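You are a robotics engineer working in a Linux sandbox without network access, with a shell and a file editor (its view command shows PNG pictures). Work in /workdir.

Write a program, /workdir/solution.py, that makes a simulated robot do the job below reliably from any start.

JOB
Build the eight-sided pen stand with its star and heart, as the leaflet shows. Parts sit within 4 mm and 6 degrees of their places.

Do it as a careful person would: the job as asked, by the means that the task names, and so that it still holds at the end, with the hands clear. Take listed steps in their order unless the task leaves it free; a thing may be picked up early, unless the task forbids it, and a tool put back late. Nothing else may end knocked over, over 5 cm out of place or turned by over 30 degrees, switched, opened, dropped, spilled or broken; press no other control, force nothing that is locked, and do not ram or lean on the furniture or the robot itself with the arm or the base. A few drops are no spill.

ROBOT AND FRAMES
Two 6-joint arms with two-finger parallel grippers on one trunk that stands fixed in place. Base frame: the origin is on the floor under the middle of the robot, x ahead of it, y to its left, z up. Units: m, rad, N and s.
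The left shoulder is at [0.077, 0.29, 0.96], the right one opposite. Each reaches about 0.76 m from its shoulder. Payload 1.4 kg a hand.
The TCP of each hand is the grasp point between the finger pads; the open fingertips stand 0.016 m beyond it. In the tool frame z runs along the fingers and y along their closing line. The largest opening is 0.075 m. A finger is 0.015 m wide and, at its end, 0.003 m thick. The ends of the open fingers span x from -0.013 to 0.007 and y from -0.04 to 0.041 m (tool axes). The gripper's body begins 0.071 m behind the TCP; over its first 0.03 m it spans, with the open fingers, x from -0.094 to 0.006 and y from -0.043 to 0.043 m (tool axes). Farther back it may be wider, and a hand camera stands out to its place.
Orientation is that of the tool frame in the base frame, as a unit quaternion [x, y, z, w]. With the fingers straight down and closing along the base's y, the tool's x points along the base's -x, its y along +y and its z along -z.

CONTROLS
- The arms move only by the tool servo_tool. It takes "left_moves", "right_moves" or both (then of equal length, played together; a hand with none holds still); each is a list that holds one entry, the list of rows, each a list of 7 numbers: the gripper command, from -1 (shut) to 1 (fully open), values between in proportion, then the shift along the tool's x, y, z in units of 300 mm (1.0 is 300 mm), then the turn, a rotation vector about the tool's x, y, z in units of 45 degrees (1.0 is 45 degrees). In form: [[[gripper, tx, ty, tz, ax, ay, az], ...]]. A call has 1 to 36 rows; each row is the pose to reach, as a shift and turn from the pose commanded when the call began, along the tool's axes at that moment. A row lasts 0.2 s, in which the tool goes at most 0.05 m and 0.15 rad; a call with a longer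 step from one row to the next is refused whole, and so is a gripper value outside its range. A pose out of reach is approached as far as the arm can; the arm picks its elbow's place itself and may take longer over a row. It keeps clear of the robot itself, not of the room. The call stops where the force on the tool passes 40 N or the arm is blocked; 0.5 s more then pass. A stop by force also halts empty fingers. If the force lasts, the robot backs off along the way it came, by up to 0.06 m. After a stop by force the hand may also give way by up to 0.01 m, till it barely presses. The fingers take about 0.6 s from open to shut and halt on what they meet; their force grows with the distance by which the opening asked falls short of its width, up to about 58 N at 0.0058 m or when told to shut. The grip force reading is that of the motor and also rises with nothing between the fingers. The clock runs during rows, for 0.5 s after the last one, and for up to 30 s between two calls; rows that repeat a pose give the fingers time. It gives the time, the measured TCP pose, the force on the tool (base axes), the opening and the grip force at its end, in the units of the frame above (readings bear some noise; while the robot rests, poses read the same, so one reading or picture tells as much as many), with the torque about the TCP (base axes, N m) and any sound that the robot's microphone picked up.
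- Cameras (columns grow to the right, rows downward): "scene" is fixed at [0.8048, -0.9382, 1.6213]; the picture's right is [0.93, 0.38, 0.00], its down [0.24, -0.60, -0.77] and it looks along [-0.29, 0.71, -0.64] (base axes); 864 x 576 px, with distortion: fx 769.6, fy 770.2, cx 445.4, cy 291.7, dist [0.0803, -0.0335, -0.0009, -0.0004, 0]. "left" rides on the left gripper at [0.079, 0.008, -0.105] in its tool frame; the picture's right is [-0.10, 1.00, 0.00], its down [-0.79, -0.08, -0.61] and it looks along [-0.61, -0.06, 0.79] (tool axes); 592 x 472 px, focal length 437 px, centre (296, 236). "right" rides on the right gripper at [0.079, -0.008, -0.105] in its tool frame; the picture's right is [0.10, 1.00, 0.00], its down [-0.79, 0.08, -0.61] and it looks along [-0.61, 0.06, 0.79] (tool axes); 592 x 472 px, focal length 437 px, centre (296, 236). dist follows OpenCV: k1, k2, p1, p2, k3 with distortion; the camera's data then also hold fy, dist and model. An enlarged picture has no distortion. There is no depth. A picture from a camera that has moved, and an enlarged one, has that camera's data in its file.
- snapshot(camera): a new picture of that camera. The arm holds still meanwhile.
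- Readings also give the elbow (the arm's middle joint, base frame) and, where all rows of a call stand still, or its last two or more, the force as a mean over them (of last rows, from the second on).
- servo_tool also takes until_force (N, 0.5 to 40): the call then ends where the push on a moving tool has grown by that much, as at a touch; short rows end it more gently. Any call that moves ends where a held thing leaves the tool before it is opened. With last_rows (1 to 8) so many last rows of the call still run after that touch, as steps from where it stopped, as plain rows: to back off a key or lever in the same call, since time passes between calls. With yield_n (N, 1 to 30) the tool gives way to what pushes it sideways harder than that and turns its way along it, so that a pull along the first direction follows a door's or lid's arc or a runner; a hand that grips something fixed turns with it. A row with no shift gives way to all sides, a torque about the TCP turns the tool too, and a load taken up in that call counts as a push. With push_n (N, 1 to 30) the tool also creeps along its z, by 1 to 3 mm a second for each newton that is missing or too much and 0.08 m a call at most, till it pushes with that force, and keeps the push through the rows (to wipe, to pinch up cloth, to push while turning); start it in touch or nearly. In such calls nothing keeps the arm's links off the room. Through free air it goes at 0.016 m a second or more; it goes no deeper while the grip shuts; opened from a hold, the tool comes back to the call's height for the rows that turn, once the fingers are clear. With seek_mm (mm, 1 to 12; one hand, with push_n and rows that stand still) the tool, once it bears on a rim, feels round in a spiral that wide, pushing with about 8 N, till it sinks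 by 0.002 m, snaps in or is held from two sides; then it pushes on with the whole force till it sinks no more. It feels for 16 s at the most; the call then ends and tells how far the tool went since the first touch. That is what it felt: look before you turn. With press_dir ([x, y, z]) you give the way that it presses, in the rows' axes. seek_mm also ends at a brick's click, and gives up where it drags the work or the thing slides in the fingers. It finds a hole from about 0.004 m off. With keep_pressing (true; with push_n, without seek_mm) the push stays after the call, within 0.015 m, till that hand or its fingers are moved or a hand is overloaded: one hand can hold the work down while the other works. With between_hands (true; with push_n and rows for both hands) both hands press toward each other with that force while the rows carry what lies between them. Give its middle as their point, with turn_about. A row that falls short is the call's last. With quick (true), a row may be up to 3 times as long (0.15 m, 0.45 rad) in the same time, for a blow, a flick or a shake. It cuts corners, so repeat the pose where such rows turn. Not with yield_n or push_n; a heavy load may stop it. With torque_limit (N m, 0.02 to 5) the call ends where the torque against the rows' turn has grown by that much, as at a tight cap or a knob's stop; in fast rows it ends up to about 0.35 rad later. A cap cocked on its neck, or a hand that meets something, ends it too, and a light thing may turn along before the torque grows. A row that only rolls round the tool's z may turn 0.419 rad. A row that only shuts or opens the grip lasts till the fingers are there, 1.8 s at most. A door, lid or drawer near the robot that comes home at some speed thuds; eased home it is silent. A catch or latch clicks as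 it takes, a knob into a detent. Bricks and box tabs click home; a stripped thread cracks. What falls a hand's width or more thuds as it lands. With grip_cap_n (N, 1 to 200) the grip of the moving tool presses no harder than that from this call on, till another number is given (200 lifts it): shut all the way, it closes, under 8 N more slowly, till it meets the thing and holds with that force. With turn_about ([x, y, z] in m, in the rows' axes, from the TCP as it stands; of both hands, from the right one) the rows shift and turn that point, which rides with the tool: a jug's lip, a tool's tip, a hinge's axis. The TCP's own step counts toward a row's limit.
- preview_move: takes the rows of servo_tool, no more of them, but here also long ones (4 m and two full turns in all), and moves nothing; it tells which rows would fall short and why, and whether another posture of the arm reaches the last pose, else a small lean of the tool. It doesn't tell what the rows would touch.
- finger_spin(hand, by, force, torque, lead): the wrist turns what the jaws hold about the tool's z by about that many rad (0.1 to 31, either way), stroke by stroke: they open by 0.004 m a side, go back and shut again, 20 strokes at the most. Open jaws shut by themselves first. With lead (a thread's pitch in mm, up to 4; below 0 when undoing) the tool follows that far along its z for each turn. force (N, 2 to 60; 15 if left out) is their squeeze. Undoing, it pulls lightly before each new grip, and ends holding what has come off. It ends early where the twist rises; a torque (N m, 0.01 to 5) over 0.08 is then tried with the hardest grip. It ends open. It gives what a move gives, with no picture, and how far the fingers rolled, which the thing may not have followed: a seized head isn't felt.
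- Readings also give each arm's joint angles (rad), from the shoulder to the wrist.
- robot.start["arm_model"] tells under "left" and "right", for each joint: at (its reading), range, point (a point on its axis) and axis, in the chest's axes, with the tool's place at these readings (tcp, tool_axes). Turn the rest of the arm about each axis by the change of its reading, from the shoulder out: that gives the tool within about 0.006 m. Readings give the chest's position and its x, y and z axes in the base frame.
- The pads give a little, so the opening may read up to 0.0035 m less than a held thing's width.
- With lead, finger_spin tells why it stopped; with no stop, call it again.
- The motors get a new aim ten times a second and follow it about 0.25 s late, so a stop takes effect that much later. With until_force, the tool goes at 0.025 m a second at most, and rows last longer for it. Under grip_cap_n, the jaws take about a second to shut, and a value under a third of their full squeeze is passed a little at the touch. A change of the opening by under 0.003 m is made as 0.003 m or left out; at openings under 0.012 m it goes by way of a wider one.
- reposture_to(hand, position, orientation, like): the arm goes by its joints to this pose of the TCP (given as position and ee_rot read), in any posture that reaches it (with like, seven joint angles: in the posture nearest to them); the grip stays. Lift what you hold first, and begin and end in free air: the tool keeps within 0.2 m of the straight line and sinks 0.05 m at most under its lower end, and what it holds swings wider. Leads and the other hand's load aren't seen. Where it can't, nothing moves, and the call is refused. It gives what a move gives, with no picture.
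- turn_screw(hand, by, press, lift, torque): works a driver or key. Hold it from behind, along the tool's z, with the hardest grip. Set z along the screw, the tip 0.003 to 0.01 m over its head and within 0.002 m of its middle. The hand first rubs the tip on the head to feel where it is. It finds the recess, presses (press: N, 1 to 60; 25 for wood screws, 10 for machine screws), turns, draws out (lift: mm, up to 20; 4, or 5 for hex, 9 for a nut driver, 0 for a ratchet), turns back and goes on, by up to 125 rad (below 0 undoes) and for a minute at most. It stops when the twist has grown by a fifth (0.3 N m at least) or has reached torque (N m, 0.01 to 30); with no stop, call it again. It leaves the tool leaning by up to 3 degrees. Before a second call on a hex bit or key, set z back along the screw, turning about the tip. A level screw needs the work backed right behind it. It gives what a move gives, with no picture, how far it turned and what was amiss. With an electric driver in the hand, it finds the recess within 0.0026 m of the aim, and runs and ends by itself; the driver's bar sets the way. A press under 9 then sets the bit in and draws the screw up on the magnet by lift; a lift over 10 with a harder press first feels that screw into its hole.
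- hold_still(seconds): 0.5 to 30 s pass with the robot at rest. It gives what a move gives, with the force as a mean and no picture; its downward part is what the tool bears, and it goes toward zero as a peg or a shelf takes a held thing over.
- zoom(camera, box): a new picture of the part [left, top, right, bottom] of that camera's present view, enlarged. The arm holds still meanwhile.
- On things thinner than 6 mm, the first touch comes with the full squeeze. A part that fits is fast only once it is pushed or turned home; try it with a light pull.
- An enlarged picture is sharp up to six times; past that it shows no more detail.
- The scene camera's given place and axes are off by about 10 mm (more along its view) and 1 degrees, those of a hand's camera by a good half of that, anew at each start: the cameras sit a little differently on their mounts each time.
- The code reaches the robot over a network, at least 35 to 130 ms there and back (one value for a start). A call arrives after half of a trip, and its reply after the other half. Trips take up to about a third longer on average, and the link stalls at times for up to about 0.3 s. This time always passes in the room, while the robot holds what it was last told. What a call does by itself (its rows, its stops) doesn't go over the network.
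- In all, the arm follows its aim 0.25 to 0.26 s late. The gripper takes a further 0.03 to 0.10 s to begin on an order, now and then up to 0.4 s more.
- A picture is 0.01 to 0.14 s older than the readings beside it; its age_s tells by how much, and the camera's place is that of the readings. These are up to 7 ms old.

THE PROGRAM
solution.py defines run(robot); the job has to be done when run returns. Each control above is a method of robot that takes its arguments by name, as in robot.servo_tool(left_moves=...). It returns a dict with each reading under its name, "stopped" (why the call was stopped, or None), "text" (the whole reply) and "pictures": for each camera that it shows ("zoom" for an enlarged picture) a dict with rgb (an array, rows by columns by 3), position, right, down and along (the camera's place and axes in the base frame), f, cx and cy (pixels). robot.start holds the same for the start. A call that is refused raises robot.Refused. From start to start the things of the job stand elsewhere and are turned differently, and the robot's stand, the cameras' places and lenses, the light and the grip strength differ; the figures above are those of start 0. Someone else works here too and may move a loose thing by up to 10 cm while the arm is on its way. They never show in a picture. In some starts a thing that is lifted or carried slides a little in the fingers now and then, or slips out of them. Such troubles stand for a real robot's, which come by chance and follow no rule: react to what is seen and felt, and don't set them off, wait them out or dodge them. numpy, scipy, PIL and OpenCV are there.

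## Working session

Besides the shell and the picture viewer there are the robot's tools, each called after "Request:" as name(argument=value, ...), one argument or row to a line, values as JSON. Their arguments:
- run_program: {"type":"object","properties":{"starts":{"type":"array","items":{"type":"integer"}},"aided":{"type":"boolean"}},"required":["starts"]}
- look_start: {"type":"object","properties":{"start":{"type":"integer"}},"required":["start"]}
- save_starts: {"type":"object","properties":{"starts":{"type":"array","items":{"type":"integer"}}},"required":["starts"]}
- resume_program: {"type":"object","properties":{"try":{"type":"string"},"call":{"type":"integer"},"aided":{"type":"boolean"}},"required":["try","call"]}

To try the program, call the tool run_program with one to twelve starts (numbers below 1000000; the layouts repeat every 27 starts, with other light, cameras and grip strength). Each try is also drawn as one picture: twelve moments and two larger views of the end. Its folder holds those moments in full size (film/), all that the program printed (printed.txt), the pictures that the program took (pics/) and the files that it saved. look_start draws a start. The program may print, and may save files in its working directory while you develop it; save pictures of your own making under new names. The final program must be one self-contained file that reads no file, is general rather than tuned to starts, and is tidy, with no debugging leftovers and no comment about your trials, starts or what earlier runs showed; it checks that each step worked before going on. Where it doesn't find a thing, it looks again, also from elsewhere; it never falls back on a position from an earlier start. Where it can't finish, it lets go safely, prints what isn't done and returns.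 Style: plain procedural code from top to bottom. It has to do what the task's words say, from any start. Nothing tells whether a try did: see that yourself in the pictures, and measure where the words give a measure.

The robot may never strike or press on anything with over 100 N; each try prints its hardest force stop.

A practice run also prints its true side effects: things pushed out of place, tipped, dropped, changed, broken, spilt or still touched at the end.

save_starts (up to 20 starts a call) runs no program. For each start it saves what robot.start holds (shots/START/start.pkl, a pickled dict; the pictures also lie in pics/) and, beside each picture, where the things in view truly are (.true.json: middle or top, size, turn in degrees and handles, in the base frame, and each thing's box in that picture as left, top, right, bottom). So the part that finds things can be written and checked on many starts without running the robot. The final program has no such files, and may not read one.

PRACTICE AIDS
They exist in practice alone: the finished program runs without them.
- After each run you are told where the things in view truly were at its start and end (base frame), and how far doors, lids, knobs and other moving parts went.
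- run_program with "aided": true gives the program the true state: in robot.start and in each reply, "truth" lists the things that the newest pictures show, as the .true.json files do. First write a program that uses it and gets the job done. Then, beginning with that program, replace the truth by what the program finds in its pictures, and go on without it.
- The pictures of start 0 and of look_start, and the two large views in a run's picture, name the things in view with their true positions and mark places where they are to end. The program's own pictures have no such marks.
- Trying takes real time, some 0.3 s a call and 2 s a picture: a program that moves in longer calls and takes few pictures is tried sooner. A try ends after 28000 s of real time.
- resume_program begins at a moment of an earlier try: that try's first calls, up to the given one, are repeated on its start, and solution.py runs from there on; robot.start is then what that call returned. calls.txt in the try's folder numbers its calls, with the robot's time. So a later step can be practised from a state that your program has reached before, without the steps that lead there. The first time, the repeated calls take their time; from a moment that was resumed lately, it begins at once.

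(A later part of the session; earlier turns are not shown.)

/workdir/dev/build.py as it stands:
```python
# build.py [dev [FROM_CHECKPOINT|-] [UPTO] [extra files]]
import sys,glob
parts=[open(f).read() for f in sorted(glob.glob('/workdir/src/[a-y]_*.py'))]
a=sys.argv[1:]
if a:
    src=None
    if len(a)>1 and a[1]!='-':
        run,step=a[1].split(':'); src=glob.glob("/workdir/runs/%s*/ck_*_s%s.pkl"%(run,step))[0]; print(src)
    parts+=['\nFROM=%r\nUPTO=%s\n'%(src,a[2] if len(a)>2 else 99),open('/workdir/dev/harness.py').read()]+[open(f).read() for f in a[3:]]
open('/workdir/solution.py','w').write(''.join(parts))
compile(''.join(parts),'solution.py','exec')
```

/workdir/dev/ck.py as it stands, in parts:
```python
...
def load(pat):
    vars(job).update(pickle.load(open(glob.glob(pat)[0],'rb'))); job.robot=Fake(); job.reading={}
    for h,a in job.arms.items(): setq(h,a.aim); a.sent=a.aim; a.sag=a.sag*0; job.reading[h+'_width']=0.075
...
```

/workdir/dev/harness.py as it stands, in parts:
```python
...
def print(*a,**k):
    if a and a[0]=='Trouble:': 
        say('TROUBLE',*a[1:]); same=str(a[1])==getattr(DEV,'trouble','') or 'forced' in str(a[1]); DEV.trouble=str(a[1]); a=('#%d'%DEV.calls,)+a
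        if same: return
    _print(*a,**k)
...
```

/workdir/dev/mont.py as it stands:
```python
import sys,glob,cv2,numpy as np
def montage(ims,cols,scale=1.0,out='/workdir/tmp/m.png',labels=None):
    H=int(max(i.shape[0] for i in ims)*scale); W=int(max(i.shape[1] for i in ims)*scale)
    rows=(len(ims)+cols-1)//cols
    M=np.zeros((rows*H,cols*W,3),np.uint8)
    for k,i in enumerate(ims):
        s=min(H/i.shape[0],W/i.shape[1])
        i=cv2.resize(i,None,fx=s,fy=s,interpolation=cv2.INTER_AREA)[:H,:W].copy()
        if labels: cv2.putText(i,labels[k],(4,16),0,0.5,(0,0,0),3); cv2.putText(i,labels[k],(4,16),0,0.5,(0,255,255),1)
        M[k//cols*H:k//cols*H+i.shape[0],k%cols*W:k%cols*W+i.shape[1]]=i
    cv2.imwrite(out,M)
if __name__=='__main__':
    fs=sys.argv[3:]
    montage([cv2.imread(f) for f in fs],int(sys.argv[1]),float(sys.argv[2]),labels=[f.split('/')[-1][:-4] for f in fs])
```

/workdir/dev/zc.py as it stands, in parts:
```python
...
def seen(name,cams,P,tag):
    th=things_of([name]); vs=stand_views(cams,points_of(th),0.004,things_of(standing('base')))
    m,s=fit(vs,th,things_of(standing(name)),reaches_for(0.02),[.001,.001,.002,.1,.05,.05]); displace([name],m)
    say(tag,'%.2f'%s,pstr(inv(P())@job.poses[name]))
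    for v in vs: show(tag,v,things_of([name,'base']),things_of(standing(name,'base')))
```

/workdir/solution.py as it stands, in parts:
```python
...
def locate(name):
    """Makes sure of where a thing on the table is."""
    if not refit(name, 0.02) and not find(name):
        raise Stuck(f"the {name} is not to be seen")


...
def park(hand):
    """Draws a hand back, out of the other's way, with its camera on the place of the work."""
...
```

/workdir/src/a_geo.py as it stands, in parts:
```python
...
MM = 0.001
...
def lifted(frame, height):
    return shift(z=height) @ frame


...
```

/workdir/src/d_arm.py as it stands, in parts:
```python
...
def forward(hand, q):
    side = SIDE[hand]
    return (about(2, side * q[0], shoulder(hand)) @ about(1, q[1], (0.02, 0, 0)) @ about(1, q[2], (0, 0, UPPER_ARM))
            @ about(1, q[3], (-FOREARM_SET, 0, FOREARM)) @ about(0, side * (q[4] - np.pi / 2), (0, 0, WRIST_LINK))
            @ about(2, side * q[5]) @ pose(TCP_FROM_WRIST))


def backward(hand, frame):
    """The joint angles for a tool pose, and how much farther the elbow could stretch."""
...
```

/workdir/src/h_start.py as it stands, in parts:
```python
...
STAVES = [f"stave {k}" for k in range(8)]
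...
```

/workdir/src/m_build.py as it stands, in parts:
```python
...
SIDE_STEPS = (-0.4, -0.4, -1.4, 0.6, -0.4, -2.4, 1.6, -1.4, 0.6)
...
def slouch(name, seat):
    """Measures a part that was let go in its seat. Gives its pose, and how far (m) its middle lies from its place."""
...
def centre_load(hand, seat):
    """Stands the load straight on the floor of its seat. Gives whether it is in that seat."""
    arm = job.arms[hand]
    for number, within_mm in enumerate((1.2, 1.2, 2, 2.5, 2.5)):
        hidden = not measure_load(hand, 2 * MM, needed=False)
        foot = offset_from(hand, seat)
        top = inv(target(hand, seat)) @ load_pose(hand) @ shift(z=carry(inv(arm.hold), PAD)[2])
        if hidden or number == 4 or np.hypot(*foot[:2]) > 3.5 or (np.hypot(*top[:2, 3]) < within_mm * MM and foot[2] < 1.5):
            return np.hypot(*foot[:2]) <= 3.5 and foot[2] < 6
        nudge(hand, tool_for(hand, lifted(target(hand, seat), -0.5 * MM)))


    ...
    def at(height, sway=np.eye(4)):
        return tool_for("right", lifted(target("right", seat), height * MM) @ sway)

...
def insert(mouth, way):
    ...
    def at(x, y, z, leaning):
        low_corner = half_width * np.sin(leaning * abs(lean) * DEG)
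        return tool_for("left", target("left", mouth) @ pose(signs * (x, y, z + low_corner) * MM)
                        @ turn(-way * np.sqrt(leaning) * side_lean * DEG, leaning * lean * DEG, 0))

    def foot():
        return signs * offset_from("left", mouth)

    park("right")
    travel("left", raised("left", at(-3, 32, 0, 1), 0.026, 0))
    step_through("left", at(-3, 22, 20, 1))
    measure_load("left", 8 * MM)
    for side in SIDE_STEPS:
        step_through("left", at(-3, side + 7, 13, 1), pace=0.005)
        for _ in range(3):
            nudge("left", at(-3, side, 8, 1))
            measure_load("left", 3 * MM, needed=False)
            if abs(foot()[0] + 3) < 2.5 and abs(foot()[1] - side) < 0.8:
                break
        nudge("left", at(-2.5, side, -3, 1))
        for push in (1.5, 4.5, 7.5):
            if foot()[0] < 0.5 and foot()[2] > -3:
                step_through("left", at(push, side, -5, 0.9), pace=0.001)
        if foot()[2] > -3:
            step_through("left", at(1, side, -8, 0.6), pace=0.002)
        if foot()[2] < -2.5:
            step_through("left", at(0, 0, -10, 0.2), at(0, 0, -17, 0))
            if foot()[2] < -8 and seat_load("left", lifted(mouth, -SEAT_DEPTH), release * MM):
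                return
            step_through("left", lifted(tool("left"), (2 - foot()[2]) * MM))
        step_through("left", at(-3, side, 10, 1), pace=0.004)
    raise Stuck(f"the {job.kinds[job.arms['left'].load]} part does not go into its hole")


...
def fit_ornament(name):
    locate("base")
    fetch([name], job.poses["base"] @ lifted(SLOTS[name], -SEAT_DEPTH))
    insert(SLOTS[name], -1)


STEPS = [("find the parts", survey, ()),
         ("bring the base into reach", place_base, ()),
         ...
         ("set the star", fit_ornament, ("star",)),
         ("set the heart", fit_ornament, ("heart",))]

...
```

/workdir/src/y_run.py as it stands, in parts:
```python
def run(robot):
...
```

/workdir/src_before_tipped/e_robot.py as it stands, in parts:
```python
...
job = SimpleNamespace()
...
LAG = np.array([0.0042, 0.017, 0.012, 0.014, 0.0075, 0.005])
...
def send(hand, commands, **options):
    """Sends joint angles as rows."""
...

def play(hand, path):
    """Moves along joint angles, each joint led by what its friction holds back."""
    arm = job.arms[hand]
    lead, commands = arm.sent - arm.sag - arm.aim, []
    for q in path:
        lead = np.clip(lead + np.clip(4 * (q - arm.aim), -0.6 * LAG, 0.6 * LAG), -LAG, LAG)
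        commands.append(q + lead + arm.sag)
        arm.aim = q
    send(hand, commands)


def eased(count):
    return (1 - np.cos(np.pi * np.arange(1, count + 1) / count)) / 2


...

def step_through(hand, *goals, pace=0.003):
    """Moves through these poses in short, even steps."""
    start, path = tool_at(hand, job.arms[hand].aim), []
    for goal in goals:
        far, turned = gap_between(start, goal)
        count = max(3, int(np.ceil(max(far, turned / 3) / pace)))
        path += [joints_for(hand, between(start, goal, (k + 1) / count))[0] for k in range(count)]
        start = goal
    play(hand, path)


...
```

```bash
cd /workdir && cat > tmp/rel.py <<'E'
import glob,re,sys,collections,numpy as np
Z=collections.defaultdict(list); many=[]
for d in sorted(sum((glob.glob('runs/%s_start*'%r) for r in sys.argv[1:]),[])):
    cur=None;last=None;n=0
    for l in open(d+'/log.txt'):
        m=re.match(r'#(\d+) ===== (\d+)',l)
        if m:
            if cur is not None and 3<=cur<=10 and n>14: many.append((d[5:],cur,n))
            cur=int(m[2]);n=0
        if ' measure ' in l: n+=1
        m=re.match(r'#(\d+) +offset \[(.*?)\]',l)
        if m: last=float(m[2].split()[2])
        if 'confirm stave' in l: Z[cur].append(last)
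for s in sorted(Z): print(s,len(Z[s]),np.round(np.sort(Z[s])[-8:],1))
print(many)
E
python3 tmp/rel.py 040 043 048 049 058
python3 - <<'E'
p='src/e_robot.py'; s=open(p).read()
old='''def play(hand, path):
    """Moves along joint angles, each joint led by what its friction holds back."""
    arm = job.arms[hand]
    lead, commands = arm.sent - arm.sag - arm.aim, []
    for q in path:
        lead = np.clip(lead + np.clip(4 * (q - arm.aim), -0.6 * LAG, 0.6 * LAG), -LAG, LAG)
        commands.append(q + lead + arm.sag)
        arm.aim = q
    send(hand, commands)
'''
new='''def play(hand, path, bear_down=False):
    """Moves along joint angles, each joint led by what its friction holds back.

    To bear down, the commands stay well below the path, also where the joints' lead would lift them.
    """
    arm = job.arms[hand]
    lead, commands = arm.sent - arm.sag - arm.aim, []
    for q in path:
        lead = np.clip(lead + np.clip(4 * (q - arm.aim), -0.6 * LAG, 0.6 * LAG), -LAG, LAG)
        command = q + lead + arm.sag
        too_high = (forward(hand, command) - forward(hand, q))[2, 3] + 7 * MM
        if bear_down and too_high > 0:
            command = backward(hand, lifted(forward(hand, command), -too_high))[0]
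        commands.append(command)
        arm.aim = q
    send(hand, commands)
'''
assert old in s; s=s.replace(old,new)
old='''def step_through(hand, *goals, pace=0.003):'''; assert old in s
s=s.replace(old,'''def step_through(hand, *goals, pace=0.003, bear_down=False):''')
old='''        start = goal
    play(hand, path)
'''; assert old in s
s=s.replace(old,'''        start = goal
    play(hand, path, bear_down)
''')
open(p,'w').write(s)
p='src/m_build.py'; s=open(p).read()
for old,new in [('''at(push, side, -5, 0.9), pace=0.001)''','''at(push, side, -5, 0.9), pace=0.001, bear_down=firmly)'''),
 ('''at(1, side, -8, 0.6), pace=0.002)''','''at(1, side, -8, 0.6), pace=0.002, bear_down=firmly)'''),
 ('''    for side in SIDE_STEPS:
''','''    for number, side in enumerate(SIDE_STEPS):
        firmly = job.arms["left"].load in STAVES or number > 1
''')]:
    assert old in s; s=s.replace(old,new)
open(p,'w').write(s)
E
grep -n "def backward" -A22 src/d_arm.py
```

```text
3 38 [0.8 0.8 1.  1.1 1.3 1.4 1.5 3.8]
4 38 [0.6 0.7 0.8 0.8 0.9 1.  1.4 1.4]
5 38 [1.2 1.3 1.3 1.4 1.4 1.5 1.8 1.9]
6 38 [0.3 0.6 0.6 0.6 0.7 0.7 0.7 0.7]
7 38 [1.4 1.4 1.5 1.5 1.5 2.5 2.6 3. ]
8 38 [0.7 0.8 0.9 1.  1.1 1.3 1.3 3.5]
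9 38 [2.3 2.5 3.4 4.9 5.  5.6 5.7 5.9]
10 38 [1.2 1.3 1.7 1.9 3.9 3.9 4.  5. ]
[('040_start140', 10, 35), ('040_start146', 7, 38), ('040_start146', 8, 27), ('040_start146', 9, 23), ('043_start149', 9, 15), ('043_start153', 9, 18), ('058_start242', 9, 19)]
35:def backward(hand, frame):
36-    """The joint angles for a tool pose, and how much farther the elbow could stretch."""
37-    side = SIDE[hand]
38-    wrist = frame[:3, 3] - frame[:3, :3] @ TCP_FROM_WRIST - shoulder(hand)
39-    bearing = np.arctan2(wrist[1], wrist[0])
40-    axes = (about(2, -bearing) @ frame)[:3, :3]
41-    pitch = np.arctan2(axes[0, 2], axes[2, 2]) % (2 * np.pi)
42-    out = np.hypot(*wrist[:2]) - 0.02 - WRIST_LINK * np.sin(pitch)
43-    high = wrist[2] - WRIST_LINK * np.cos(pitch)
44-    lower, kink = np.hypot(FOREARM, FOREARM_SET), np.arctan2(FOREARM_SET, FOREARM)
45-    bend = np.arccos(np.clip((out ** 2 + high ** 2 - UPPER_ARM ** 2 - lower ** 2) / (2 * UPPER_ARM * lower), -1, 1))
46-    lift = np.arctan2(out, high) - np.arctan2(lower * np.sin(bend), UPPER_ARM + lower * np.cos(bend))
47-    q = [side * bearing, lift, bend + kink, pitch - lift - bend - kink,
48-         np.pi / 2 + side * np.arcsin(np.clip(-axes[1, 2], -1, 1)), side * np.arctan2(axes[1, 0], axes[1, 1])]
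49-    return np.array(q), UPPER_ARM + lower - np.hypot(out, high)
50-
51-
52-def foot_of(errors):
53-    return pose(errors[12:15], rot(errors[15:18]))
54-
55-
56-def true_tool(hand, q, errors):
57-    return foot_of(errors) @ forward(hand, q + errors[:6])
```

```bash
cd /workdir && cat > tmp/seq.py <<'E'
import sys,re,pickle,os
exec(open('dev/lib.py').read())
for a in sys.argv[1:]:
    d,st=a.split(':'); d='runs/'+d; L={e['n']:e for e in pickle.load(open(d+'/log.pkl','rb'))}; cur=None; out=[]; seen=set()
    for l in open(d+'/log.txt'):
        m=re.match(r'#(\d+) ===== (\d+)',l)
        if m: cur=m[2]
        if cur!=st: continue
        if 'TROUBLE' in l: out.append('\n  '+l.strip()[:70])
        m=re.match(r'#(\d+) +offset \[(.*?)\]',l)
        if m and m[1] not in seen:
            n=int(m[1]); seen.add(m[1]); v=','.join('%.1f'%float(x) for x in m[2].split())
            if n in L and 'insert' in L[n]['by']: out.append(('\n  L ' if 'nudge' in L[n]['by'] else '')+v)
            elif n-2 in L and 'centre_load' in L[n-2]['by'] or str(n-2) in seen and n-2 in L and 'nudge' not in L[n-2]['by'] and float(m[2].split()[2])<8 and len(out) and float(out[-1].split(',')[-1].strip('c '))<-6: out.append('c'+v)
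    print(a,' '.join(out))
E
python3 tmp/seq.py 040_start140:10 040_start146:7 043_start149:9 043_start153:9
```

```text
040_start140:10 
  L -1.7,-0.4,1.1 1.9,-0.6,-0.3 1.9,-0.5,0.0 
  L -1.9,-0.4,1.5 6.5,-2.1,2.5 8.8,-1.6,1.8 
  L -2.6,0.7,-1.7 4.0,0.2,1.3 6.9,-0.1,0.1 
  L -2.6,-1.1,-0.8 1.3,-0.7,-0.9 1.6,-0.4,-0.1 
  L -1.6,0.3,1.3 1.0,-0.0,-0.5 1.5,-0.1,-0.4 
  L -1.9,2.7,1.8 1.9,2.0,0.1 2.6,1.5,1.4 
  L -2.0,-1.8,1.7 2.5,-1.2,0.3 2.4,-1.1,0.7 
  L -2.1,0.4,1.6 1.6,0.2,-0.1 1.5,0.3,0.1 
  L -1.8,-0.4,0.7 2.3,-1.2,0.3 2.3,-0.7,0.1 
  #512 TROUBLE the green part does not go into its hole 
  L -0.1,0.2,0.2 2.0,-0.0,-0.6 6.4,-0.6,0.2 
  L -1.9,0.4,0.5 2.4,-0.4,1.1 2.4,0.1,1.3 
  L -2.3,1.1,1.2 1.8,0.6,0.3 2.6,0.3,1.6 
  L -2.3,-1.1,1.0 4.7,-2.4,1.0 7.8,-2.1,1.6 
  L -1.7,0.1,1.8 1.5,-0.4,-0.3 1.5,0.1,-0.8 
  L -2.4,2.6,0.8 1.7,1.8,-0.3 1.9,1.8,0.0 
  L -1.5,-1.7,2.0 1.9,-1.5,0.1 2.9,-1.5,1.3 
  L -2.2,1.4,1.2 0.8,1.2,-1.4 0.7,1.0,-9.9 2.1,1.0,-11.8 c0.5,1.0,4.3 c0.5,1.3,4.7 c0.6,1.1,3.6 c0.5,1.1,3.5 c0.4,1.0,4.0
040_start146:7 
  L 0.7,1.1,2.2 6.1,-0.1,1.0 
  L 0.4,-0.6,2.8 5.2,0.0,-0.5 5.7,-0.1,0.4 
  L 2.0,-0.6,2.4 4.7,-1.7,0.4 
  L 3.2,-0.0,3.2 6.5,0.5,-0.1 
  L 1.7,-0.9,3.1 4.8,-1.2,0.7 
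  L 2.6,-2.1,0.2 5.5,-1.1,1.4 
  L 0.7,1.9,0.8 0.9,-0.6,-0.7 
  L -0.0,-2.0,0.5 4.6,-1.4,0.4 6.0,-0.6,1.3 
  L 2.7,0.6,4.2 6.8,-1.3,0.8 
  #435 TROUBLE the green part does not go into its hole 
  L 0.4,-1.3,0.1 1.1,-2.2,-0.9 1.3,-3.1,-0.3 
  L 2.3,-1.7,4.8 5.4,-1.5,0.5 
  L 3.0,-0.5,4.4 5.3,-2.2,0.5 
  L 0.7,3.0,0.9 0.5,0.3,-9.0 1.3,1.1,-13.8 c1.9,-0.3,2.2 c2.2,-0.4,2.4 c1.8,0.0,2.2 c1.5,-0.2,2.3 c1.5,-0.1,2.6
043_start149:9 
  L -1.5,-0.6,-1.1 2.5,0.1,-0.5 1.0,-0.2,-9.6 2.2,0.5,-9.1 c1.0,0.3,6.9 c1.5,0.1,6.4 c1.4,-0.0,6.3 c1.2,0.2,6.7 c1.2,0.2,7.0 
  L -3.7,-0.8,-0.9 0.7,-0.7,-6.2 1.3,-0.1,-11.1 c1.1,0.4,4.7 c1.0,0.3,4.7 c1.2,0.2,4.7 c1.3,0.1,5.0 c1.1,0.3,5.0
043_start153:9 
  L -2.5,-1.3,0.1 1.5,-0.1,0.0 1.6,-0.2,0.5 
  L -2.0,0.0,0.5 1.5,-0.3,-3.0 1.2,-0.1,-6.9 1.6,0.4,-8.0 c1.5,0.2,7.7 c1.3,0.2,6.8 c1.4,0.0,7.0 c1.4,0.1,7.0 c1.4,-0.1,7.0 
  L -0.6,-1.3,-1.0 1.8,-0.3,0.3 1.9,-0.2,0.9 
  L -2.0,1.1,0.1 0.9,1.1,-3.0 1.7,0.1,-8.3 c1.3,0.1,7.6 c1.4,0.0,6.7 c1.5,0.1,6.7 c1.0,0.1,6.1 c0.9,0.1,5.9
```

```bash
cd /workdir && python3 - <<'E'
p='src/m_build.py'; s=open(p).read()
for old,new in [('<= 3.5 and foot[2] < 6\n','<= 3.5 and foot[2] < 8.5\n'),('if foot()[2] < -8 and seat_load','if foot()[2] < -6.5 and seat_load')]:
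    assert s.count(old)==1; s=s.replace(old,new)
open(p,'w').write(s)
E
python3 dev/build.py dev - 99
```

```text
(no output)
```

Request:
run_program(
  starts=[140,146,149,153,242,269,296,275],
  aided=true,
)

```text
start 140: the program ran to its end; ended at 919 s after 575 calls; force stops 0; side effects: none; picture: runs/059_start140/film.png
truly, at the start (base frame, m): pen stand base middle [0.626, -0.047, 0.76], turned -36.0 degrees; card liner middle [0.659, -0.221, 0.776], turned 112.0 degrees; eight-sided rim middle [0.532, -0.141, 0.749], turned -144.0 degrees; card star middle [0.505, 0.106, 0.814], turned -46.0 degrees; card heart middle [0.546, 0.062, 0.784], turned -46.0 degrees; plain stave middle [0.372, -0.028, 0.803], turned -46.0 degrees; green stave middle [0.405, 0.004, 0.803], turned -46.0 degrees; plain stave middle [0.443, -0.034, 0.803], turned -46.0 degrees; green stave middle [0.41, -0.066, 0.803], turned -46.0 degrees; plain stave middle [0.476, -0.002, 0.803], turned -46.0 degrees; green stave middle [0.438, 0.037, 0.803], turned -46.0 degrees; plain stave middle [0.471, 0.069, 0.803], turned -46.0 degrees; green stave middle [0.509, 0.03, 0.803], turned -46.0 degrees; stave holder middle [0.455, 0.015, 0.75], turned -46.0 degrees
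truly, at the end (base frame, m): pen stand base middle [0.518, -0.125, 0.76], turned 7.0 degrees; card liner middle [0.544, -0.121, 0.806], turned 85.0 degrees; eight-sided rim middle [0.545, -0.121, 0.866], turned -174.0 degrees; card star middle [0.464, -0.107, 0.822], turned 6.0 degrees; card heart middle [0.47, -0.155, 0.792], turned 6.0 degrees; plain stave middle [0.548, -0.153, 0.811], turned -173.0 degrees; green stave middle [0.563, -0.098, 0.811], turned -38.0 degrees; plain stave middle [0.574, -0.118, 0.811], turned -83.0 degrees; green stave middle [0.567, -0.141, 0.811], turned -128.0 degrees; plain stave middle [0.514, -0.126, 0.811], turned -84.0 degrees; green stave middle [0.525, -0.146, 0.811], turned -38.0 degrees; plain stave middle [0.54, -0.091, 0.811], turned -173.0 degrees; green stave middle [0.519, -0.103, 0.811], turned -129.0 degrees; stave holder middle [0.453, 0.017, 0.75], turned -46.0 degrees
#63 Trouble: the base is not where it was
#575 FINAL 12 parts; off: []
#575 end 922s

start 146: the program ran to its end; ended at 1027 s after 655 calls; force stops 0; side effects: none; picture: runs/059_start146/film.png
truly, at the start (base frame, m): pen stand base middle [0.605, -0.089, 0.76], turned -48.0 degrees; card liner middle [0.557, -0.192, 0.776], turned -28.0 degrees; eight-sided rim middle [0.685, -0.311, 0.749], turned 63.0 degrees; card star middle [0.5, 0.095, 0.814], turned -43.0 degrees; card heart middle [0.542, 0.053, 0.784], turned -43.0 degrees; plain stave middle [0.373, -0.046, 0.803], turned -43.0 degrees; green stave middle [0.405, -0.012, 0.803], turned -43.0 degrees; plain stave middle [0.444, -0.049, 0.803], turned -43.0 degrees; green stave middle [0.413, -0.083, 0.803], turned -43.0 degrees; plain stave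 middle [0.475, -0.015, 0.803], turned -43.0 degrees; green stave middle [0.436, 0.022, 0.803], turned -43.0 degrees; plain stave middle [0.467, 0.055, 0.803], turned -43.0 degrees; green stave middle [0.507, 0.019, 0.803], turned -43.0 degrees; stave holder middle [0.454, 0.001, 0.75], turned -43.0 degrees; pen stand leaflet middle [0.737, 0.078, 0.873], turned -49.0 degrees
truly, at the end (base frame, m): pen stand base middle [0.531, -0.128, 0.76], turned 8.0 degrees; card liner middle [0.556, -0.125, 0.806], turned -65.0 degrees; eight-sided rim middle [0.557, -0.125, 0.866], turned 53.0 degrees; card star middle [0.477, -0.113, 0.822], turned 8.0 degrees; card heart middle [0.483, -0.16, 0.792], turned 7.0 degrees; plain stave middle [0.561, -0.156, 0.811], turned -172.0 degrees; green stave middle [0.575, -0.101, 0.811], turned -36.0 degrees; plain stave middle [0.587, -0.121, 0.811], turned -81.0 degrees; green stave middle [0.582, -0.144, 0.811], turned -126.0 degrees; plain stave middle [0.525, -0.129, 0.811], turned -81.0 degrees; green stave middle [0.538, -0.15, 0.811], turned -37.0 degrees; plain stave middle [0.552, -0.095, 0.811], turned -172.0 degrees; green stave middle [0.532, -0.107, 0.811], turned -127.0 degrees; stave holder middle [0.45, 0.004, 0.75], turned -43.0 degrees
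#361 STOP stopped in row 14 (left hand): the arm was blocked (hand on something outside); the commanded pose is now the measured one
#361 Trouble: the left arm was stopped: stopped in row 14 (left hand): the arm was blocked (hand on something outside); the commanded pose is now the measured one
#461 Trouble: the green part does not go into its hole
#655 FINAL 12 parts; off: []
#655 end 1172s

start 149: the program ran to its end; ended at 883 s after 575 calls; force stops 0; side effects: none; picture: runs/059_start149/film.png
truly, at the start (base frame, m): pen stand base middle [0.595, -0.086, 0.76], turned 99.0 degrees; card liner middle [0.55, -0.28, 0.776], turned 51.0 degrees; eight-sided rim middle [0.689, -0.273, 0.749], turned 88.0 degrees; card star middle [0.485, 0.163, 0.814], turned -36.0 degrees; card heart middle [0.533, 0.126, 0.784], turned -36.0 degrees; plain stave middle [0.376, 0.009, 0.803], turned -36.0 degrees; green stave middle [0.403, 0.046, 0.803], turned -36.0 degrees; plain stave middle [0.447, 0.014, 0.803], turned -36.0 degrees; green stave middle [0.42, -0.023, 0.803], turned -36.0 degrees; plain stave middle [0.474, 0.051, 0.803], turned -36.0 degrees; green stave middle [0.43, 0.083, 0.803], turned -36.0 degrees; plain stave middle [0.458, 0.12, 0.803], turned -36.0 degrees; green stave middle [0.501, 0.088, 0.803], turned -36.0 degrees; stave holder middle [0.451, 0.065, 0.75], turned -36.0 degrees
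truly, at the end (base frame, m): pen stand base middle [0.536, -0.065, 0.76], turned 15.0 degrees; card liner middle [0.561, -0.059, 0.806], turned 30.0 degrees; eight-sided rim middle [0.563, -0.058, 0.866], turned 105.0 degrees; card star middle [0.48, -0.055, 0.822], turned 15.0 degrees; card heart middle [0.492, -0.101, 0.792], turned 14.0 degrees; plain stave middle [0.569, -0.088, 0.811], turned -165.0 degrees; green stave middle [0.577, -0.032, 0.811], turned -30.0 degrees; plain stave middle [0.591, -0.051, 0.811], turned -74.0 degrees; green stave middle [0.589, -0.074, 0.811], turned -119.0 degrees; plain stave middle [0.532, -0.066, 0.811], turned -75.0 degrees; green stave middle [0.546, -0.085, 0.811], turned -29.0 degrees; plain stave middle [0.553, -0.028, 0.811], turned -165.0 degrees; green stave middle [0.535, -0.043, 0.811], turned -120.0 degrees; stave holder middle [0.449, 0.065, 0.75], turned -36.0 degrees
#575 FINAL 12 parts; off: []
#575 end 946s

start 153: the program ran to its end; ended at 1045 s after 714 calls; force stops 0; side effects: none; picture: runs/059_start153/film.png
truly, at the start (base frame, m): pen stand base middle [0.607, -0.02, 0.76], turned 51.0 degrees; card liner middle [0.752, -0.18, 0.776], turned 110.0 degrees; eight-sided rim middle [0.618, -0.264, 0.749], turned 154.0 degrees; card star middle [0.49, 0.146, 0.814], turned -36.0 degrees; card heart middle [0.537, 0.11, 0.784], turned -36.0 degrees; plain stave middle [0.382, -0.009, 0.803], turned -36.0 degrees; green stave middle [0.409, 0.028, 0.803], turned -36.0 degrees; plain stave middle [0.453, -0.003, 0.803], turned -36.0 degrees; green stave middle [0.426, -0.04, 0.803], turned -36.0 degrees; plain stave middle [0.48, 0.035, 0.803], turned -36.0 degrees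; green stave middle [0.436, 0.066, 0.803], turned -36.0 degrees; plain stave middle [0.463, 0.103, 0.803], turned -36.0 degrees; green stave middle [0.506, 0.072, 0.803], turned -36.0 degrees; stave holder middle [0.456, 0.048, 0.75], turned -36.0 degrees
truly, at the end (base frame, m): pen stand base middle [0.555, -0.072, 0.76], turned 10.0 degrees; card liner middle [0.58, -0.068, 0.806], turned 89.0 degrees; eight-sided rim middle [0.581, -0.065, 0.866], turned 145.0 degrees; card star middle [0.499, -0.054, 0.822], turned 10.0 degrees; card heart middle [0.508, -0.104, 0.792], turned 10.0 degrees; plain stave middle [0.586, -0.097, 0.811], turned -170.0 degrees; green stave middle [0.598, -0.043, 0.811], turned -35.0 degrees; plain stave middle [0.61, -0.061, 0.811], turned -80.0 degrees; green stave middle [0.605, -0.085, 0.811], turned -125.0 degrees; plain stave middle [0.55, -0.073, 0.811], turned -80.0 degrees; green stave middle [0.563, -0.093, 0.811], turned -35.0 degrees; plain stave middle [0.575, -0.036, 0.811], turned -170.0 degrees; green stave middle [0.556, -0.05, 0.811], turned -125.0 degrees; stave holder middle [0.453, 0.05, 0.75], turned -36.0 degrees
#59 Trouble: the liner is not where it was
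#714 FINAL 12 parts; off: ['eiri r3 a71 z117 t0', 'cast r83 a161 z14 t3']
#714 end 1228s

start 242: the program ran to its end; ended at 957 s after 597 calls; force stops 0; side effects: none; picture: runs/059_start242/film.png
truly, at the start (base frame, m): pen stand base middle [0.617, -0.052, 0.76], turned -48.0 degrees; card liner middle [0.62, -0.341, 0.776], turned 90.0 degrees; eight-sided rim middle [0.493, -0.133, 0.749], turned -75.0 degrees; card star middle [0.489, 0.114, 0.814], turned -40.0 degrees; card heart middle [0.534, 0.073, 0.784], turned -40.0 degrees; plain stave middle [0.37, -0.033, 0.803], turned -40.0 degrees; green stave middle [0.399, 0.003, 0.803], turned -40.0 degrees; plain stave middle [0.441, -0.032, 0.803], turned -40.0 degrees; green stave middle [0.411, -0.067, 0.803], turned -40.0 degrees; plain stave middle [0.47, 0.003, 0.803], turned -40.0 degrees; green stave middle [0.429, 0.038, 0.803], turned -40.0 degrees; plain stave middle [0.459, 0.073, 0.803], turned -40.0 degrees; green stave middle [0.5, 0.038, 0.803], turned -40.0 degrees; stave holder middle [0.448, 0.018, 0.75], turned -40.0 degrees
truly, at the end (base frame, m): pen stand base middle [0.523, -0.114, 0.76], turned 9.0 degrees; card liner middle [0.549, -0.111, 0.806], turned 69.0 degrees; eight-sided rim middle [0.549, -0.11, 0.866], turned -80.0 degrees; card star middle [0.472, -0.095, 0.823], turned 9.0 degrees; card heart middle [0.476, -0.146, 0.792], turned 8.0 degrees; plain stave middle [0.553, -0.141, 0.811], turned -170.0 degrees; green stave middle [0.567, -0.086, 0.811], turned -36.0 degrees; plain stave middle [0.58, -0.105, 0.811], turned -80.0 degrees; green stave middle [0.573, -0.128, 0.811], turned -125.0 degrees; plain stave middle [0.518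, -0.115, 0.811], turned -82.0 degrees; green stave middle [0.53, -0.136, 0.811], turned -35.0 degrees; plain stave middle [0.544, -0.08, 0.811], turned -171.0 degrees; green stave middle [0.523, -0.092, 0.811], turned -126.0 degrees; stave holder middle [0.445, 0.02, 0.75], turned -41.0 degrees
#45 Trouble: the rim is not where it was
#597 FINAL 12 parts; off: ['cast r78 a160 z12 t5']
#597 end 995s

start 269: the program ran to its end; ended at 1021 s after 618 calls; force stops 0; side effects: none; picture: runs/059_start269/film.png
truly, at the start (base frame, m): pen stand base middle [0.617, -0.052, 0.76], turned -48.0 degrees; card liner middle [0.62, -0.341, 0.776], turned 90.0 degrees; eight-sided rim middle [0.493, -0.133, 0.749], turned -75.0 degrees; card star middle [0.489, 0.114, 0.814], turned -40.0 degrees; card heart middle [0.534, 0.073, 0.784], turned -40.0 degrees; plain stave middle [0.37, -0.033, 0.803], turned -40.0 degrees; green stave middle [0.399, 0.003, 0.803], turned -40.0 degrees; plain stave middle [0.441, -0.032, 0.803], turned -40.0 degrees; green stave middle [0.411, -0.067, 0.803], turned -40.0 degrees; plain stave middle [0.47, 0.003, 0.803], turned -40.0 degrees; green stave middle [0.429, 0.038, 0.803], turned -40.0 degrees; plain stave middle [0.459, 0.073, 0.803], turned -40.0 degrees; green stave middle [0.5, 0.038, 0.803], turned -40.0 degrees; stave holder middle [0.448, 0.018, 0.75], turned -40.0 degrees; pen stand leaflet middle [0.733, 0.106, 0.873], turned -44.0 degrees
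truly, at the end (base frame, m): pen stand base middle [0.527, -0.112, 0.76], turned 9.0 degrees; card liner middle [0.552, -0.107, 0.806], turned 77.0 degrees; eight-sided rim middle [0.553, -0.107, 0.866], turned -126.0 degrees; card star middle [0.472, -0.097, 0.822], turned 9.0 degrees; card heart middle [0.48, -0.145, 0.792], turned 9.0 degrees; plain stave middle [0.557, -0.138, 0.811], turned -170.0 degrees; green stave middle [0.571, -0.082, 0.811], turned -35.0 degrees; plain stave middle [0.583, -0.103, 0.811], turned -80.0 degrees; green stave middle [0.577, -0.125, 0.811], turned -126.0 degrees; plain stave middle [0.521, -0.113, 0.811], turned -80.0 degrees; green stave middle [0.534, -0.133, 0.811], turned -35.0 degrees; plain stave middle [0.548, -0.077, 0.811], turned -170.0 degrees; green stave middle [0.527, -0.09, 0.811], turned -126.0 degrees; stave holder middle [0.445, 0.02, 0.75], turned -40.0 degrees
#63 Trouble: the base is not where it was
#79 Trouble: the right hand missed the base part
#618 FINAL 12 parts; off: []
#618 end 1052s

start 296: the program ran to its end; ended at 909 s after 586 calls; force stops 0; side effects: none; picture: runs/059_start296/film.png
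truly, at the start (base frame, m): pen stand base middle [0.617, -0.052, 0.76], turned -48.0 degrees; card liner middle [0.62, -0.341, 0.776], turned 90.0 degrees; eight-sided rim middle [0.493, -0.133, 0.749], turned -75.0 degrees; card star middle [0.489, 0.114, 0.814], turned -40.0 degrees; card heart middle [0.534, 0.073, 0.784], turned -40.0 degrees; plain stave middle [0.37, -0.032, 0.803], turned -40.0 degrees; green stave middle [0.399, 0.003, 0.803], turned -40.0 degrees; plain stave middle [0.441, -0.032, 0.803], turned -40.0 degrees; green stave middle [0.411, -0.067, 0.803], turned -40.0 degrees; plain stave middle [0.47, 0.003, 0.803], turned -40.0 degrees; green stave middle [0.429, 0.038, 0.803], turned -40.0 degrees; plain stave middle [0.459, 0.073, 0.803], turned -40.0 degrees; green stave middle [0.5, 0.038, 0.803], turned -40.0 degrees; stave holder middle [0.448, 0.018, 0.75], turned -40.0 degrees
truly, at the end (base frame, m): pen stand base middle [0.524, -0.115, 0.76], turned 11.0 degrees; card liner middle [0.549, -0.11, 0.806], turned 80.0 degrees; eight-sided rim middle [0.55, -0.11, 0.866], turned -124.0 degrees; card star middle [0.468, -0.101, 0.822], turned 11.0 degrees; card heart middle [0.477, -0.148, 0.792], turned 11.0 degrees; plain stave middle [0.555, -0.14, 0.811], turned -169.0 degrees; green stave middle [0.566, -0.084, 0.811], turned -34.0 degrees; plain stave middle [0.579, -0.103, 0.811], turned -79.0 degrees; green stave middle [0.575, -0.127, 0.811], turned -123.0 degrees; plain stave middle [0.519, -0.116, 0.811], turned -79.0 degrees; green stave middle [0.532, -0.136, 0.811], turned -34.0 degrees; plain stave middle [0.544, -0.08, 0.811], turned -169.0 degrees; green stave middle [0.524, -0.093, 0.811], turned -124.0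 degrees; stave holder middle [0.446, 0.02, 0.75], turned -41.0 degrees
#586 FINAL 12 parts; off: []
#586 end 999s

start 275: the program ran to its end; ended at 951 s after 597 calls; force stops 0; side effects: none; picture: runs/059_start275/film.png
truly, at the start (base frame, m): pen stand base middle [0.626, -0.047, 0.76], turned -36.0 degrees; card liner middle [0.659, -0.221, 0.776], turned 112.0 degrees; eight-sided rim middle [0.532, -0.141, 0.749], turned -144.0 degrees; card star middle [0.505, 0.106, 0.814], turned -46.0 degrees; card heart middle [0.546, 0.062, 0.784], turned -46.0 degrees; plain stave middle [0.372, -0.028, 0.803], turned -46.0 degrees; green stave middle [0.405, 0.004, 0.803], turned -46.0 degrees; plain stave middle [0.443, -0.034, 0.803], turned -46.0 degrees; green stave middle [0.41, -0.066, 0.803], turned -46.0 degrees; plain stave middle [0.476, -0.002, 0.803], turned -46.0 degrees; green stave middle [0.438, 0.037, 0.803], turned -46.0 degrees; plain stave middle [0.471, 0.069, 0.803], turned -46.0 degrees; green stave middle [0.509, 0.03, 0.803], turned -46.0 degrees; stave holder middle [0.455, 0.015, 0.75], turned -46.0 degrees
truly, at the end (base frame, m): pen stand base middle [0.512, -0.123, 0.76], turned 7.0 degrees; card liner middle [0.538, -0.121, 0.806], turned 86.0 degrees; eight-sided rim middle [0.539, -0.121, 0.866], turned -173.0 degrees; card star middle [0.458, -0.105, 0.822], turned 7.0 degrees; card heart middle [0.464, -0.154, 0.792], turned 6.0 degrees; plain stave middle [0.542, -0.152, 0.811], turned -173.0 degrees; green stave middle [0.557, -0.097, 0.811], turned -38.0 degrees; plain stave middle [0.568, -0.117, 0.811], turned -83.0 degrees; green stave middle [0.563, -0.14, 0.811], turned -128.0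 degrees; plain stave middle [0.508, -0.124, 0.811], turned -83.0 degrees; green stave middle [0.519, -0.145, 0.811], turned -38.0 degrees; plain stave middle [0.535, -0.09, 0.811], turned -173.0 degrees; green stave middle [0.514, -0.102, 0.811], turned -128.0 degrees; stave holder middle [0.451, 0.018, 0.75], turned -46.0 degrees
#597 FINAL 12 parts; off: []
#597 end 982s
```

```bash
cd /workdir && cp final_v2.py solution.py && python3 tmp/ins.py 059 | sed -n 1,8p; python3 tmp/seq.py 059_start146:7 059_start146:8 059_start146:9 | cut -c1-120; awk '/set the star/,/set the heart/' runs/059_start242/log.txt | grep "confirm\|TRUTH" | cut -c1-130; grep "TRUTH" runs/059_start242/log.txt | tail -3 | sed 's/.*\(cast[^,]*\).*/\1/'
```

```text
[(('orn', 1), 14), (('orn', 2), 1), (('orn', 5), 1), (('stave', 1), 52), (('stave', 2), 6), (('stave', 3), 2), (('stave', 5), 2), (('stave', 6), 2)]
stave 101 0.7128712871287128
  not in after first push, press 6 9 3 0.67
  not in after first push, press 9 12 21 0.05
  not in after first push, press 12 30 6 0.00
  landing z -9 -1.8 23 0.91
  landing z -1.8 -1 27 0.78
  landing z -1 -0.4 20 0.75
059_start146:7 
  L 0.2,-1.2,-0.5 6.6,0.0,-0.1 9.9,-0.1,-0.8 
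  L -0.9,-0.3,-1.3 -1.3,0.6,-10.4 -0.1,0.6,-14.4 c0.5,0.0,1.6 c0.2,0.9,0.0
059_start146:8 
  L 0.0,0.1,-3.6 1.3,0.3,-14.9 c0.3,0.8,1.2
059_start146:9 
  L -1.3,-0.8,-1.2 0.6,-0.1,-1.4 10.1,-0.3,-1.0 
  L -0.9,-1.1,-0.6 0.5,-0.6,-9.3 
  #361 TROUBLE the left arm was stopped: stopped in row 14 (left hand):  
  L -0.7,-2.1,1.4 6.2,-1.4,0.7 14.3,-1.2,1.2 
  L 1.0,1.2,0.2 7.9,-1.3,-0.5 
  L -0.5,-0.2,0.2 3.2,-1.0,-1.1 8.9,-1.0,-0.7 
  L -1.8,0.4,-0.5 2.8,0.0,-7.5 6.7,-0.3,-4.6 
  L -0.7,-0.1,0.4 5.0,0.1,-1.7 6.5,-0.4,-1.8 
  L -0.6,-1.0,0.7 7.1,-3.2,0.3 7.5,-3.9,0.2 
  L -1.6,2.1,0.3 5.7,1.3,-2.0 5.7,0.8,-2.2 
  L -1.4,-2.7,0.6 6.4,-1.1,0.2 6.2,-0.2,-0.2 
  L -1.7,0.1,-0.8 5.0,0.1,-2.5 5.1,0.5,-1.9 
  #461 TROUBLE the green part does not go into its hole 
  L -1.7,-0.8,-0.5 3.9,-0.5,-9.4 3.0,-0.1,-10.1 c1.4,-0.0,6.0 c1.4,-0.1,3.9 c1.4,-0.3,3.4 c1.6,0.0,3.2 c1.3,0.1,3.2
#539   confirm star [92.9 92.7 88.9] (0.2 0.2 -0.4 | -0.3 -4.0 0.0) err [ 0.3  0.4 -2. ]
#554   confirm star [94.6 94.6 83. ] (-0.1 0.1 -0.8 | 1.1 0.2 0.1) err [ 0.3  0.4 -1.2]
#558   confirm star [96.  95.9 95.3] (-0.1 0.1 -0.4 | -2.8 0.1 -0.3) err [-0.6 -0.2 -0.9]
#558 TRUTH cali r1 a-131 z30 t0, eiri r1 a177 z117 t0, cast r82 a161 z14 t3, plst r31 a-91 z14 t0, grst r30 a45 z14 t1, plst r30 a
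cast r82 a161 z14 t3
cast r78 a160 z12 t5
cast r78 a160 z12 t5
```

```bash
cd /workdir && python3 tmp/seq.py 059_start242:13 | cut -c1-140; awk '/set the heart/,0' runs/059_start242/log.txt | grep -v "offset\|refit" | cut -c1-150; python3 - <<'E'
import subprocess,glob,re
for d in sorted(glob.glob('/workdir/runs/059_start*')):
    for s in range(3,11):
        o=subprocess.run(['python3','tmp/seq.py','%s:%d'%(d.split('/')[-1],s)],capture_output=True,text=True,cwd='/workdir').stdout
        if o.count(' L ')>1 and '146' not in d: print(re.sub(r' c-?\d.*','',o).rstrip())
E
```

```text
059_start242:13 
  L 2.1,0.4,-1.1 -0.4,-1.5,-0.6 -2.9,-1.2,-0.9 0.2,0.2,-4.4 -0.1,-0.1,-14.8 c-0.8,0.8,1.9 c-0.6,0.6,0.6
#558 ===== 13 set the heart 919s
#567   pinch heart  tilt 70 off -17 width 0.0043 (-1.5 0.7 1.0 | 0.0 -0.5 0.2)
#572   measure  [93.6 90.2 85.4] change (-7.8 -1.5 -2.1 | -0.0 -0.3 -0.1) err [ 0.6  0.3 -0.6] at (-4.9 -22.7 12.6 | 2.2 -10.2 -0.3)
#576   measure  [98.1 89.7 86. ] change (1.1 -0.3 0.6 | 0.0 0.1 -0.0) err [0.5 0.8 0.1] at (3.4 0.9 6.2 | 2.5 -10.0 0.2)
#583   measure  [96.9 98.1 84.5] change (-0.6 0.6 0.7 | 0.0 1.0 -0.0) err [ 0.1  0.8 -0.5] at (-0.8 0.8 -14.1 | 0.2 0.7 0.2)
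#586   measure  [98.1 94.9 92.7] change (1.1 0.9 0.0 | 0.0 0.1 -0.0) err [0.1 0.4 0.2] at (-0.6 0.6 -15.4 | 0.4 0.4 -0.0)
#589   confirm heart [97.8 95.9 88.7] (-0.5 0.1 -0.4 | -0.4 0.5 -0.0) err [-0.6  0.6 -0.8]
#593   confirm heart [97.1 99.2 96.1] (-0.4 0.2 0.4 | 0.1 0.6 -0.1) err [-0.6  0.4 -0. ]
#593 TRUTH cali r1 a-82 z30 t0, eiri r0 a-21 z117 t0, cast r78 a160 z12 t5, cahe r81 a-163 z14 t0, plst r31 a-91 z14 t1, grst r30 a44 z14 t1, plst r32
#593 REGROUP
#597 TRUTH cali r1 a-82 z30 t0, eiri r0 a-21 z117 t0, cast r78 a160 z12 t5, cahe r81 a-163 z14 t0, plst r31 a-91 z14 t1, grst r30 a44 z14 t1, plst r32
#597 FINAL 12 parts; off: ['cast r78 a160 z12 t5']
#597 end 995s
059_start149:7 
  L 1.1,-0.8,0.6 4.6,-0.4,-1.0 
  L -0.9,0.1,-0.7 1.6,-0.7,-2.6 3.6,-0.3,-2.9 3.5,0.5,-12.2
059_start149:9 
  L -3.7,1.2,-0.2 1.9,-0.5,-0.3 4.9,-0.8,-0.7 
  L -2.5,-1.1,-2.0 1.9,-0.4,-1.8 5.3,-0.3,-2.1 
  L -0.5,-2.4,0.9 4.8,-1.9,0.3 7.7,-1.8,-0.4 
  L -2.9,0.2,-0.9 1.7,0.0,-0.8 8.4,0.1,-1.5 
  L -2.9,0.7,-1.4 -0.5,-0.2,-10.1 1.9,0.1,-9.9
059_start153:5 
  L -1.1,0.5,0.8 1.3,0.4,-0.7 3.2,0.6,-1.5 
  L -1.6,0.7,0.7 1.8,-1.3,-1.0 2.6,-0.8,-1.4 
  L -1.9,-2.1,-0.8 -0.3,-1.2,-5.5 0.9,-0.2,-15.4
059_start153:7 
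  L -4.0,0.4,-1.4 1.1,-0.1,-2.1 3.6,0.4,-2.2 
  L -2.5,-0.5,-1.1 0.6,0.3,-2.0 6.0,0.7,-1.8 
  L -1.2,-0.7,-1.3 0.3,-0.5,-3.7 0.8,0.2,-5.8 
  L -2.1,0.8,-0.5 -0.1,-0.6,-4.5 1.8,-0.2,-5.9 
  L -1.7,-0.3,-0.4 0.4,0.1,-1.2 0.7,-0.1,-1.3 7.7,0.8,-1.7 
  L -2.2,-1.0,-2.0 -0.6,-0.6,-3.7 17.3,5.2,14.7 
  L -2.4,1.7,0.8 5.4,3.3,0.8 14.6,4.4,0.2 
  L -3.2,-1.3,-0.8 0.1,-0.7,-3.5 21.6,5.0,19.7 
  L -1.9,-0.1,-0.3 0.9,-0.3,-3.3 2.7,-0.1,-6.6
059_start153:9 
  L -1.3,-0.1,-1.6 1.3,-0.1,-1.3 5.9,0.7,-1.4 
  L -1.1,-0.4,-0.9 1.0,0.1,-6.4 2.4,0.6,-6.8
  L -0.7,-0.5,0.2 0.5,-0.6,-6.3 2.9,0.5,-6.4 
  L -1.7,0.6,1.3 1.2,-0.0,-5.0 5.4,0.2,-5.3 
  L -1.6,-1.4,1.2 0.6,-1.5,-5.2 1.2,-0.8,-13.2
059_start242:9 
  L -3.8,-0.4,-1.4 2.5,0.0,-1.5 2.7,0.5,-1.9 
  L -5.3,-0.8,-2.0 0.8,-0.2,-3.1 1.0,0.1,-15.8
059_start269:4 
  L -3.2,-0.8,-1.7 5.6,1.3,-5.3 6.7,1.2,-3.3 
  L -4.0,-0.1,-2.1 0.6,2.2,-4.1 0.7,2.5,-17.2
059_start269:5 
  L 0.6,-0.2,1.5 7.6,0.3,-1.4 
  L 4.4,0.8,6.6 8.9,-0.2,-1.5 
  L -3.0,-1.1,-1.2 1.2,-0.8,-2.5 1.7,-0.5,-2.7 0.8,-0.5,-15.7
059_start275:9 
  L -1.9,-1.4,-0.6 6.0,-2.6,-0.9 6.9,-3.0,-0.8 
  L -2.3,0.1,-1.6 1.3,-0.3,-6.5 1.4,0.3,-14.9
```

```bash
cd /workdir && python3 - <<'E'
s=open('final_v2.py').read()
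i=s.index('def play(hand, path):'); j=s.index('def eased(')
p='src/e_robot.py'; t=open(p).read()
t=t[:t.index('def play(')]+s[i:j]+t[t.index('def eased('):]
t=t.replace('pace=0.003, bear_down=False):','pace=0.003):').replace('play(hand, path, bear_down)','play(hand, path)')
open(p,'w').write(t)
p='src/m_build.py'; t=open(p).read()
t=t.replace(', bear_down=firmly)',')').replace('''    for number, side in enumerate(SIDE_STEPS):
        firmly = job.arms["left"].load in STAVES or number > 1
''','''    for side in SIDE_STEPS:
''')
old='''STEPS = [("find the parts"'''
new='''def check_star():
    """Sets the star anew if it was pushed crooked while the heart went in."""
    if "star" in job.fitted:
        park("left")
        locate("base")
        seen, far = slouch("star", job.poses["star"])
        if far < 3.9 * MM:
            return
        job.fitted.remove("star")
    fit_ornament("star")


STEPS = [("find the parts"'''
assert t.count(old)==1; t=t.replace(old,new)
old='''         ("set the heart", fit_ornament, ("heart",))]'''
assert old in t; t=t.replace(old,'''         ("set the heart", fit_ornament, ("heart",)),
         ("make sure that the star still stands straight", check_star, ())]''')
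t=t.replace('''        seen, far = slouch("star", job.poses["star"])
        if far < 3.9 * MM:
''','''        if slouch("star", job.poses["star"])[1] < 3.9 * MM:
''')
open(p,'w').write(t)
E
python3 dev/build.py; diff final_v2.py solution.py; ls runs/059_start242/ck_*s14*; python3 dev/build.py dev 059_start242:14 99
```

```text
1674c1674
<             return np.hypot(*foot[:2]) <= 3.5 and foot[2] < 6
---
>             return np.hypot(*foot[:2]) <= 3.5 and foot[2] < 8.5
1803c1803
<             if foot()[2] < -8 and seat_load("left", lifted(mouth, -SEAT_DEPTH), release * MM):
---
>             if foot()[2] < -6.5 and seat_load("left", lifted(mouth, -SEAT_DEPTH), release * MM):
1847a1848,1858
> def check_star():
>     """Sets the star anew if it was pushed crooked while the heart went in."""
>     if "star" in job.fitted:
>         park("left")
>         locate("base")
>         if slouch("star", job.poses["star"])[1] < 3.9 * MM:
>             return
>         job.fitted.remove("star")
>     fit_ornament("star")
> 
> 
1854c1865,1866
<          ("set the heart", fit_ornament, ("heart",))]
---
>          ("set the heart", fit_ornament, ("heart",)),
>          ("make sure that the star still stands straight", check_star, ())]
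runs/059_start242/ck_593_s14.pkl
/workdir/runs/059_start242/ck_593_s14.pkl
```

Request:
resume_program(
  try="059_start242",
  call=593,
  aided=true,
)

```text
start 242: the program ran to its end; ended at 1078 s after 110 calls; force stops 0; side effects: none; picture: runs/060_start242/film.png
truly, at the start (base frame, m): pen stand base middle [0.617, -0.052, 0.76], turned -48.0 degrees; card liner middle [0.62, -0.341, 0.776], turned 90.0 degrees; eight-sided rim middle [0.493, -0.133, 0.749], turned -75.0 degrees; card star middle [0.489, 0.114, 0.814], turned -40.0 degrees; card heart middle [0.534, 0.073, 0.784], turned -40.0 degrees; plain stave middle [0.37, -0.033, 0.803], turned -40.0 degrees; green stave middle [0.399, 0.003, 0.803], turned -40.0 degrees; plain stave middle [0.441, -0.032, 0.803], turned -40.0 degrees; green stave middle [0.411, -0.067, 0.803], turned -40.0 degrees; plain stave middle [0.47, 0.003, 0.803], turned -40.0 degrees; green stave middle [0.429, 0.038, 0.803], turned -40.0 degrees; plain stave middle [0.459, 0.073, 0.803], turned -40.0 degrees; green stave middle [0.5, 0.038, 0.803], turned -40.0 degrees; stave holder middle [0.448, 0.018, 0.75], turned -40.0 degrees
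truly, at the end (base frame, m): pen stand base middle [0.523, -0.114, 0.76], turned 9.0 degrees; card liner middle [0.549, -0.11, 0.806], turned 68.0 degrees; eight-sided rim middle [0.549, -0.11, 0.866], turned -80.0 degrees; card star middle [0.468, -0.098, 0.822], turned 8.0 degrees; card heart middle [0.475, -0.146, 0.792], turned 8.0 degrees; plain stave middle [0.553, -0.14, 0.811], turned -171.0 degrees; green stave middle [0.567, -0.086, 0.811], turned -36.0 degrees; plain stave middle [0.58, -0.105, 0.811], turned -81.0 degrees; green stave middle [0.573, -0.128, 0.811], turned -126.0 degrees; plain stave middle [0.517, -0.115, 0.811], turned -82.0 degrees; green stave middle [0.53, -0.135, 0.811], turned -35.0 degrees; plain stave middle [0.544, -0.079, 0.811], turned -171.0 degrees; green stave middle [0.523, -0.092, 0.811], turned -127.0 degrees; stave holder middle [0.445, 0.02, 0.75], turned -41.0 degrees
#703 FINAL 12 parts; off: []
#703 end 1004s
```

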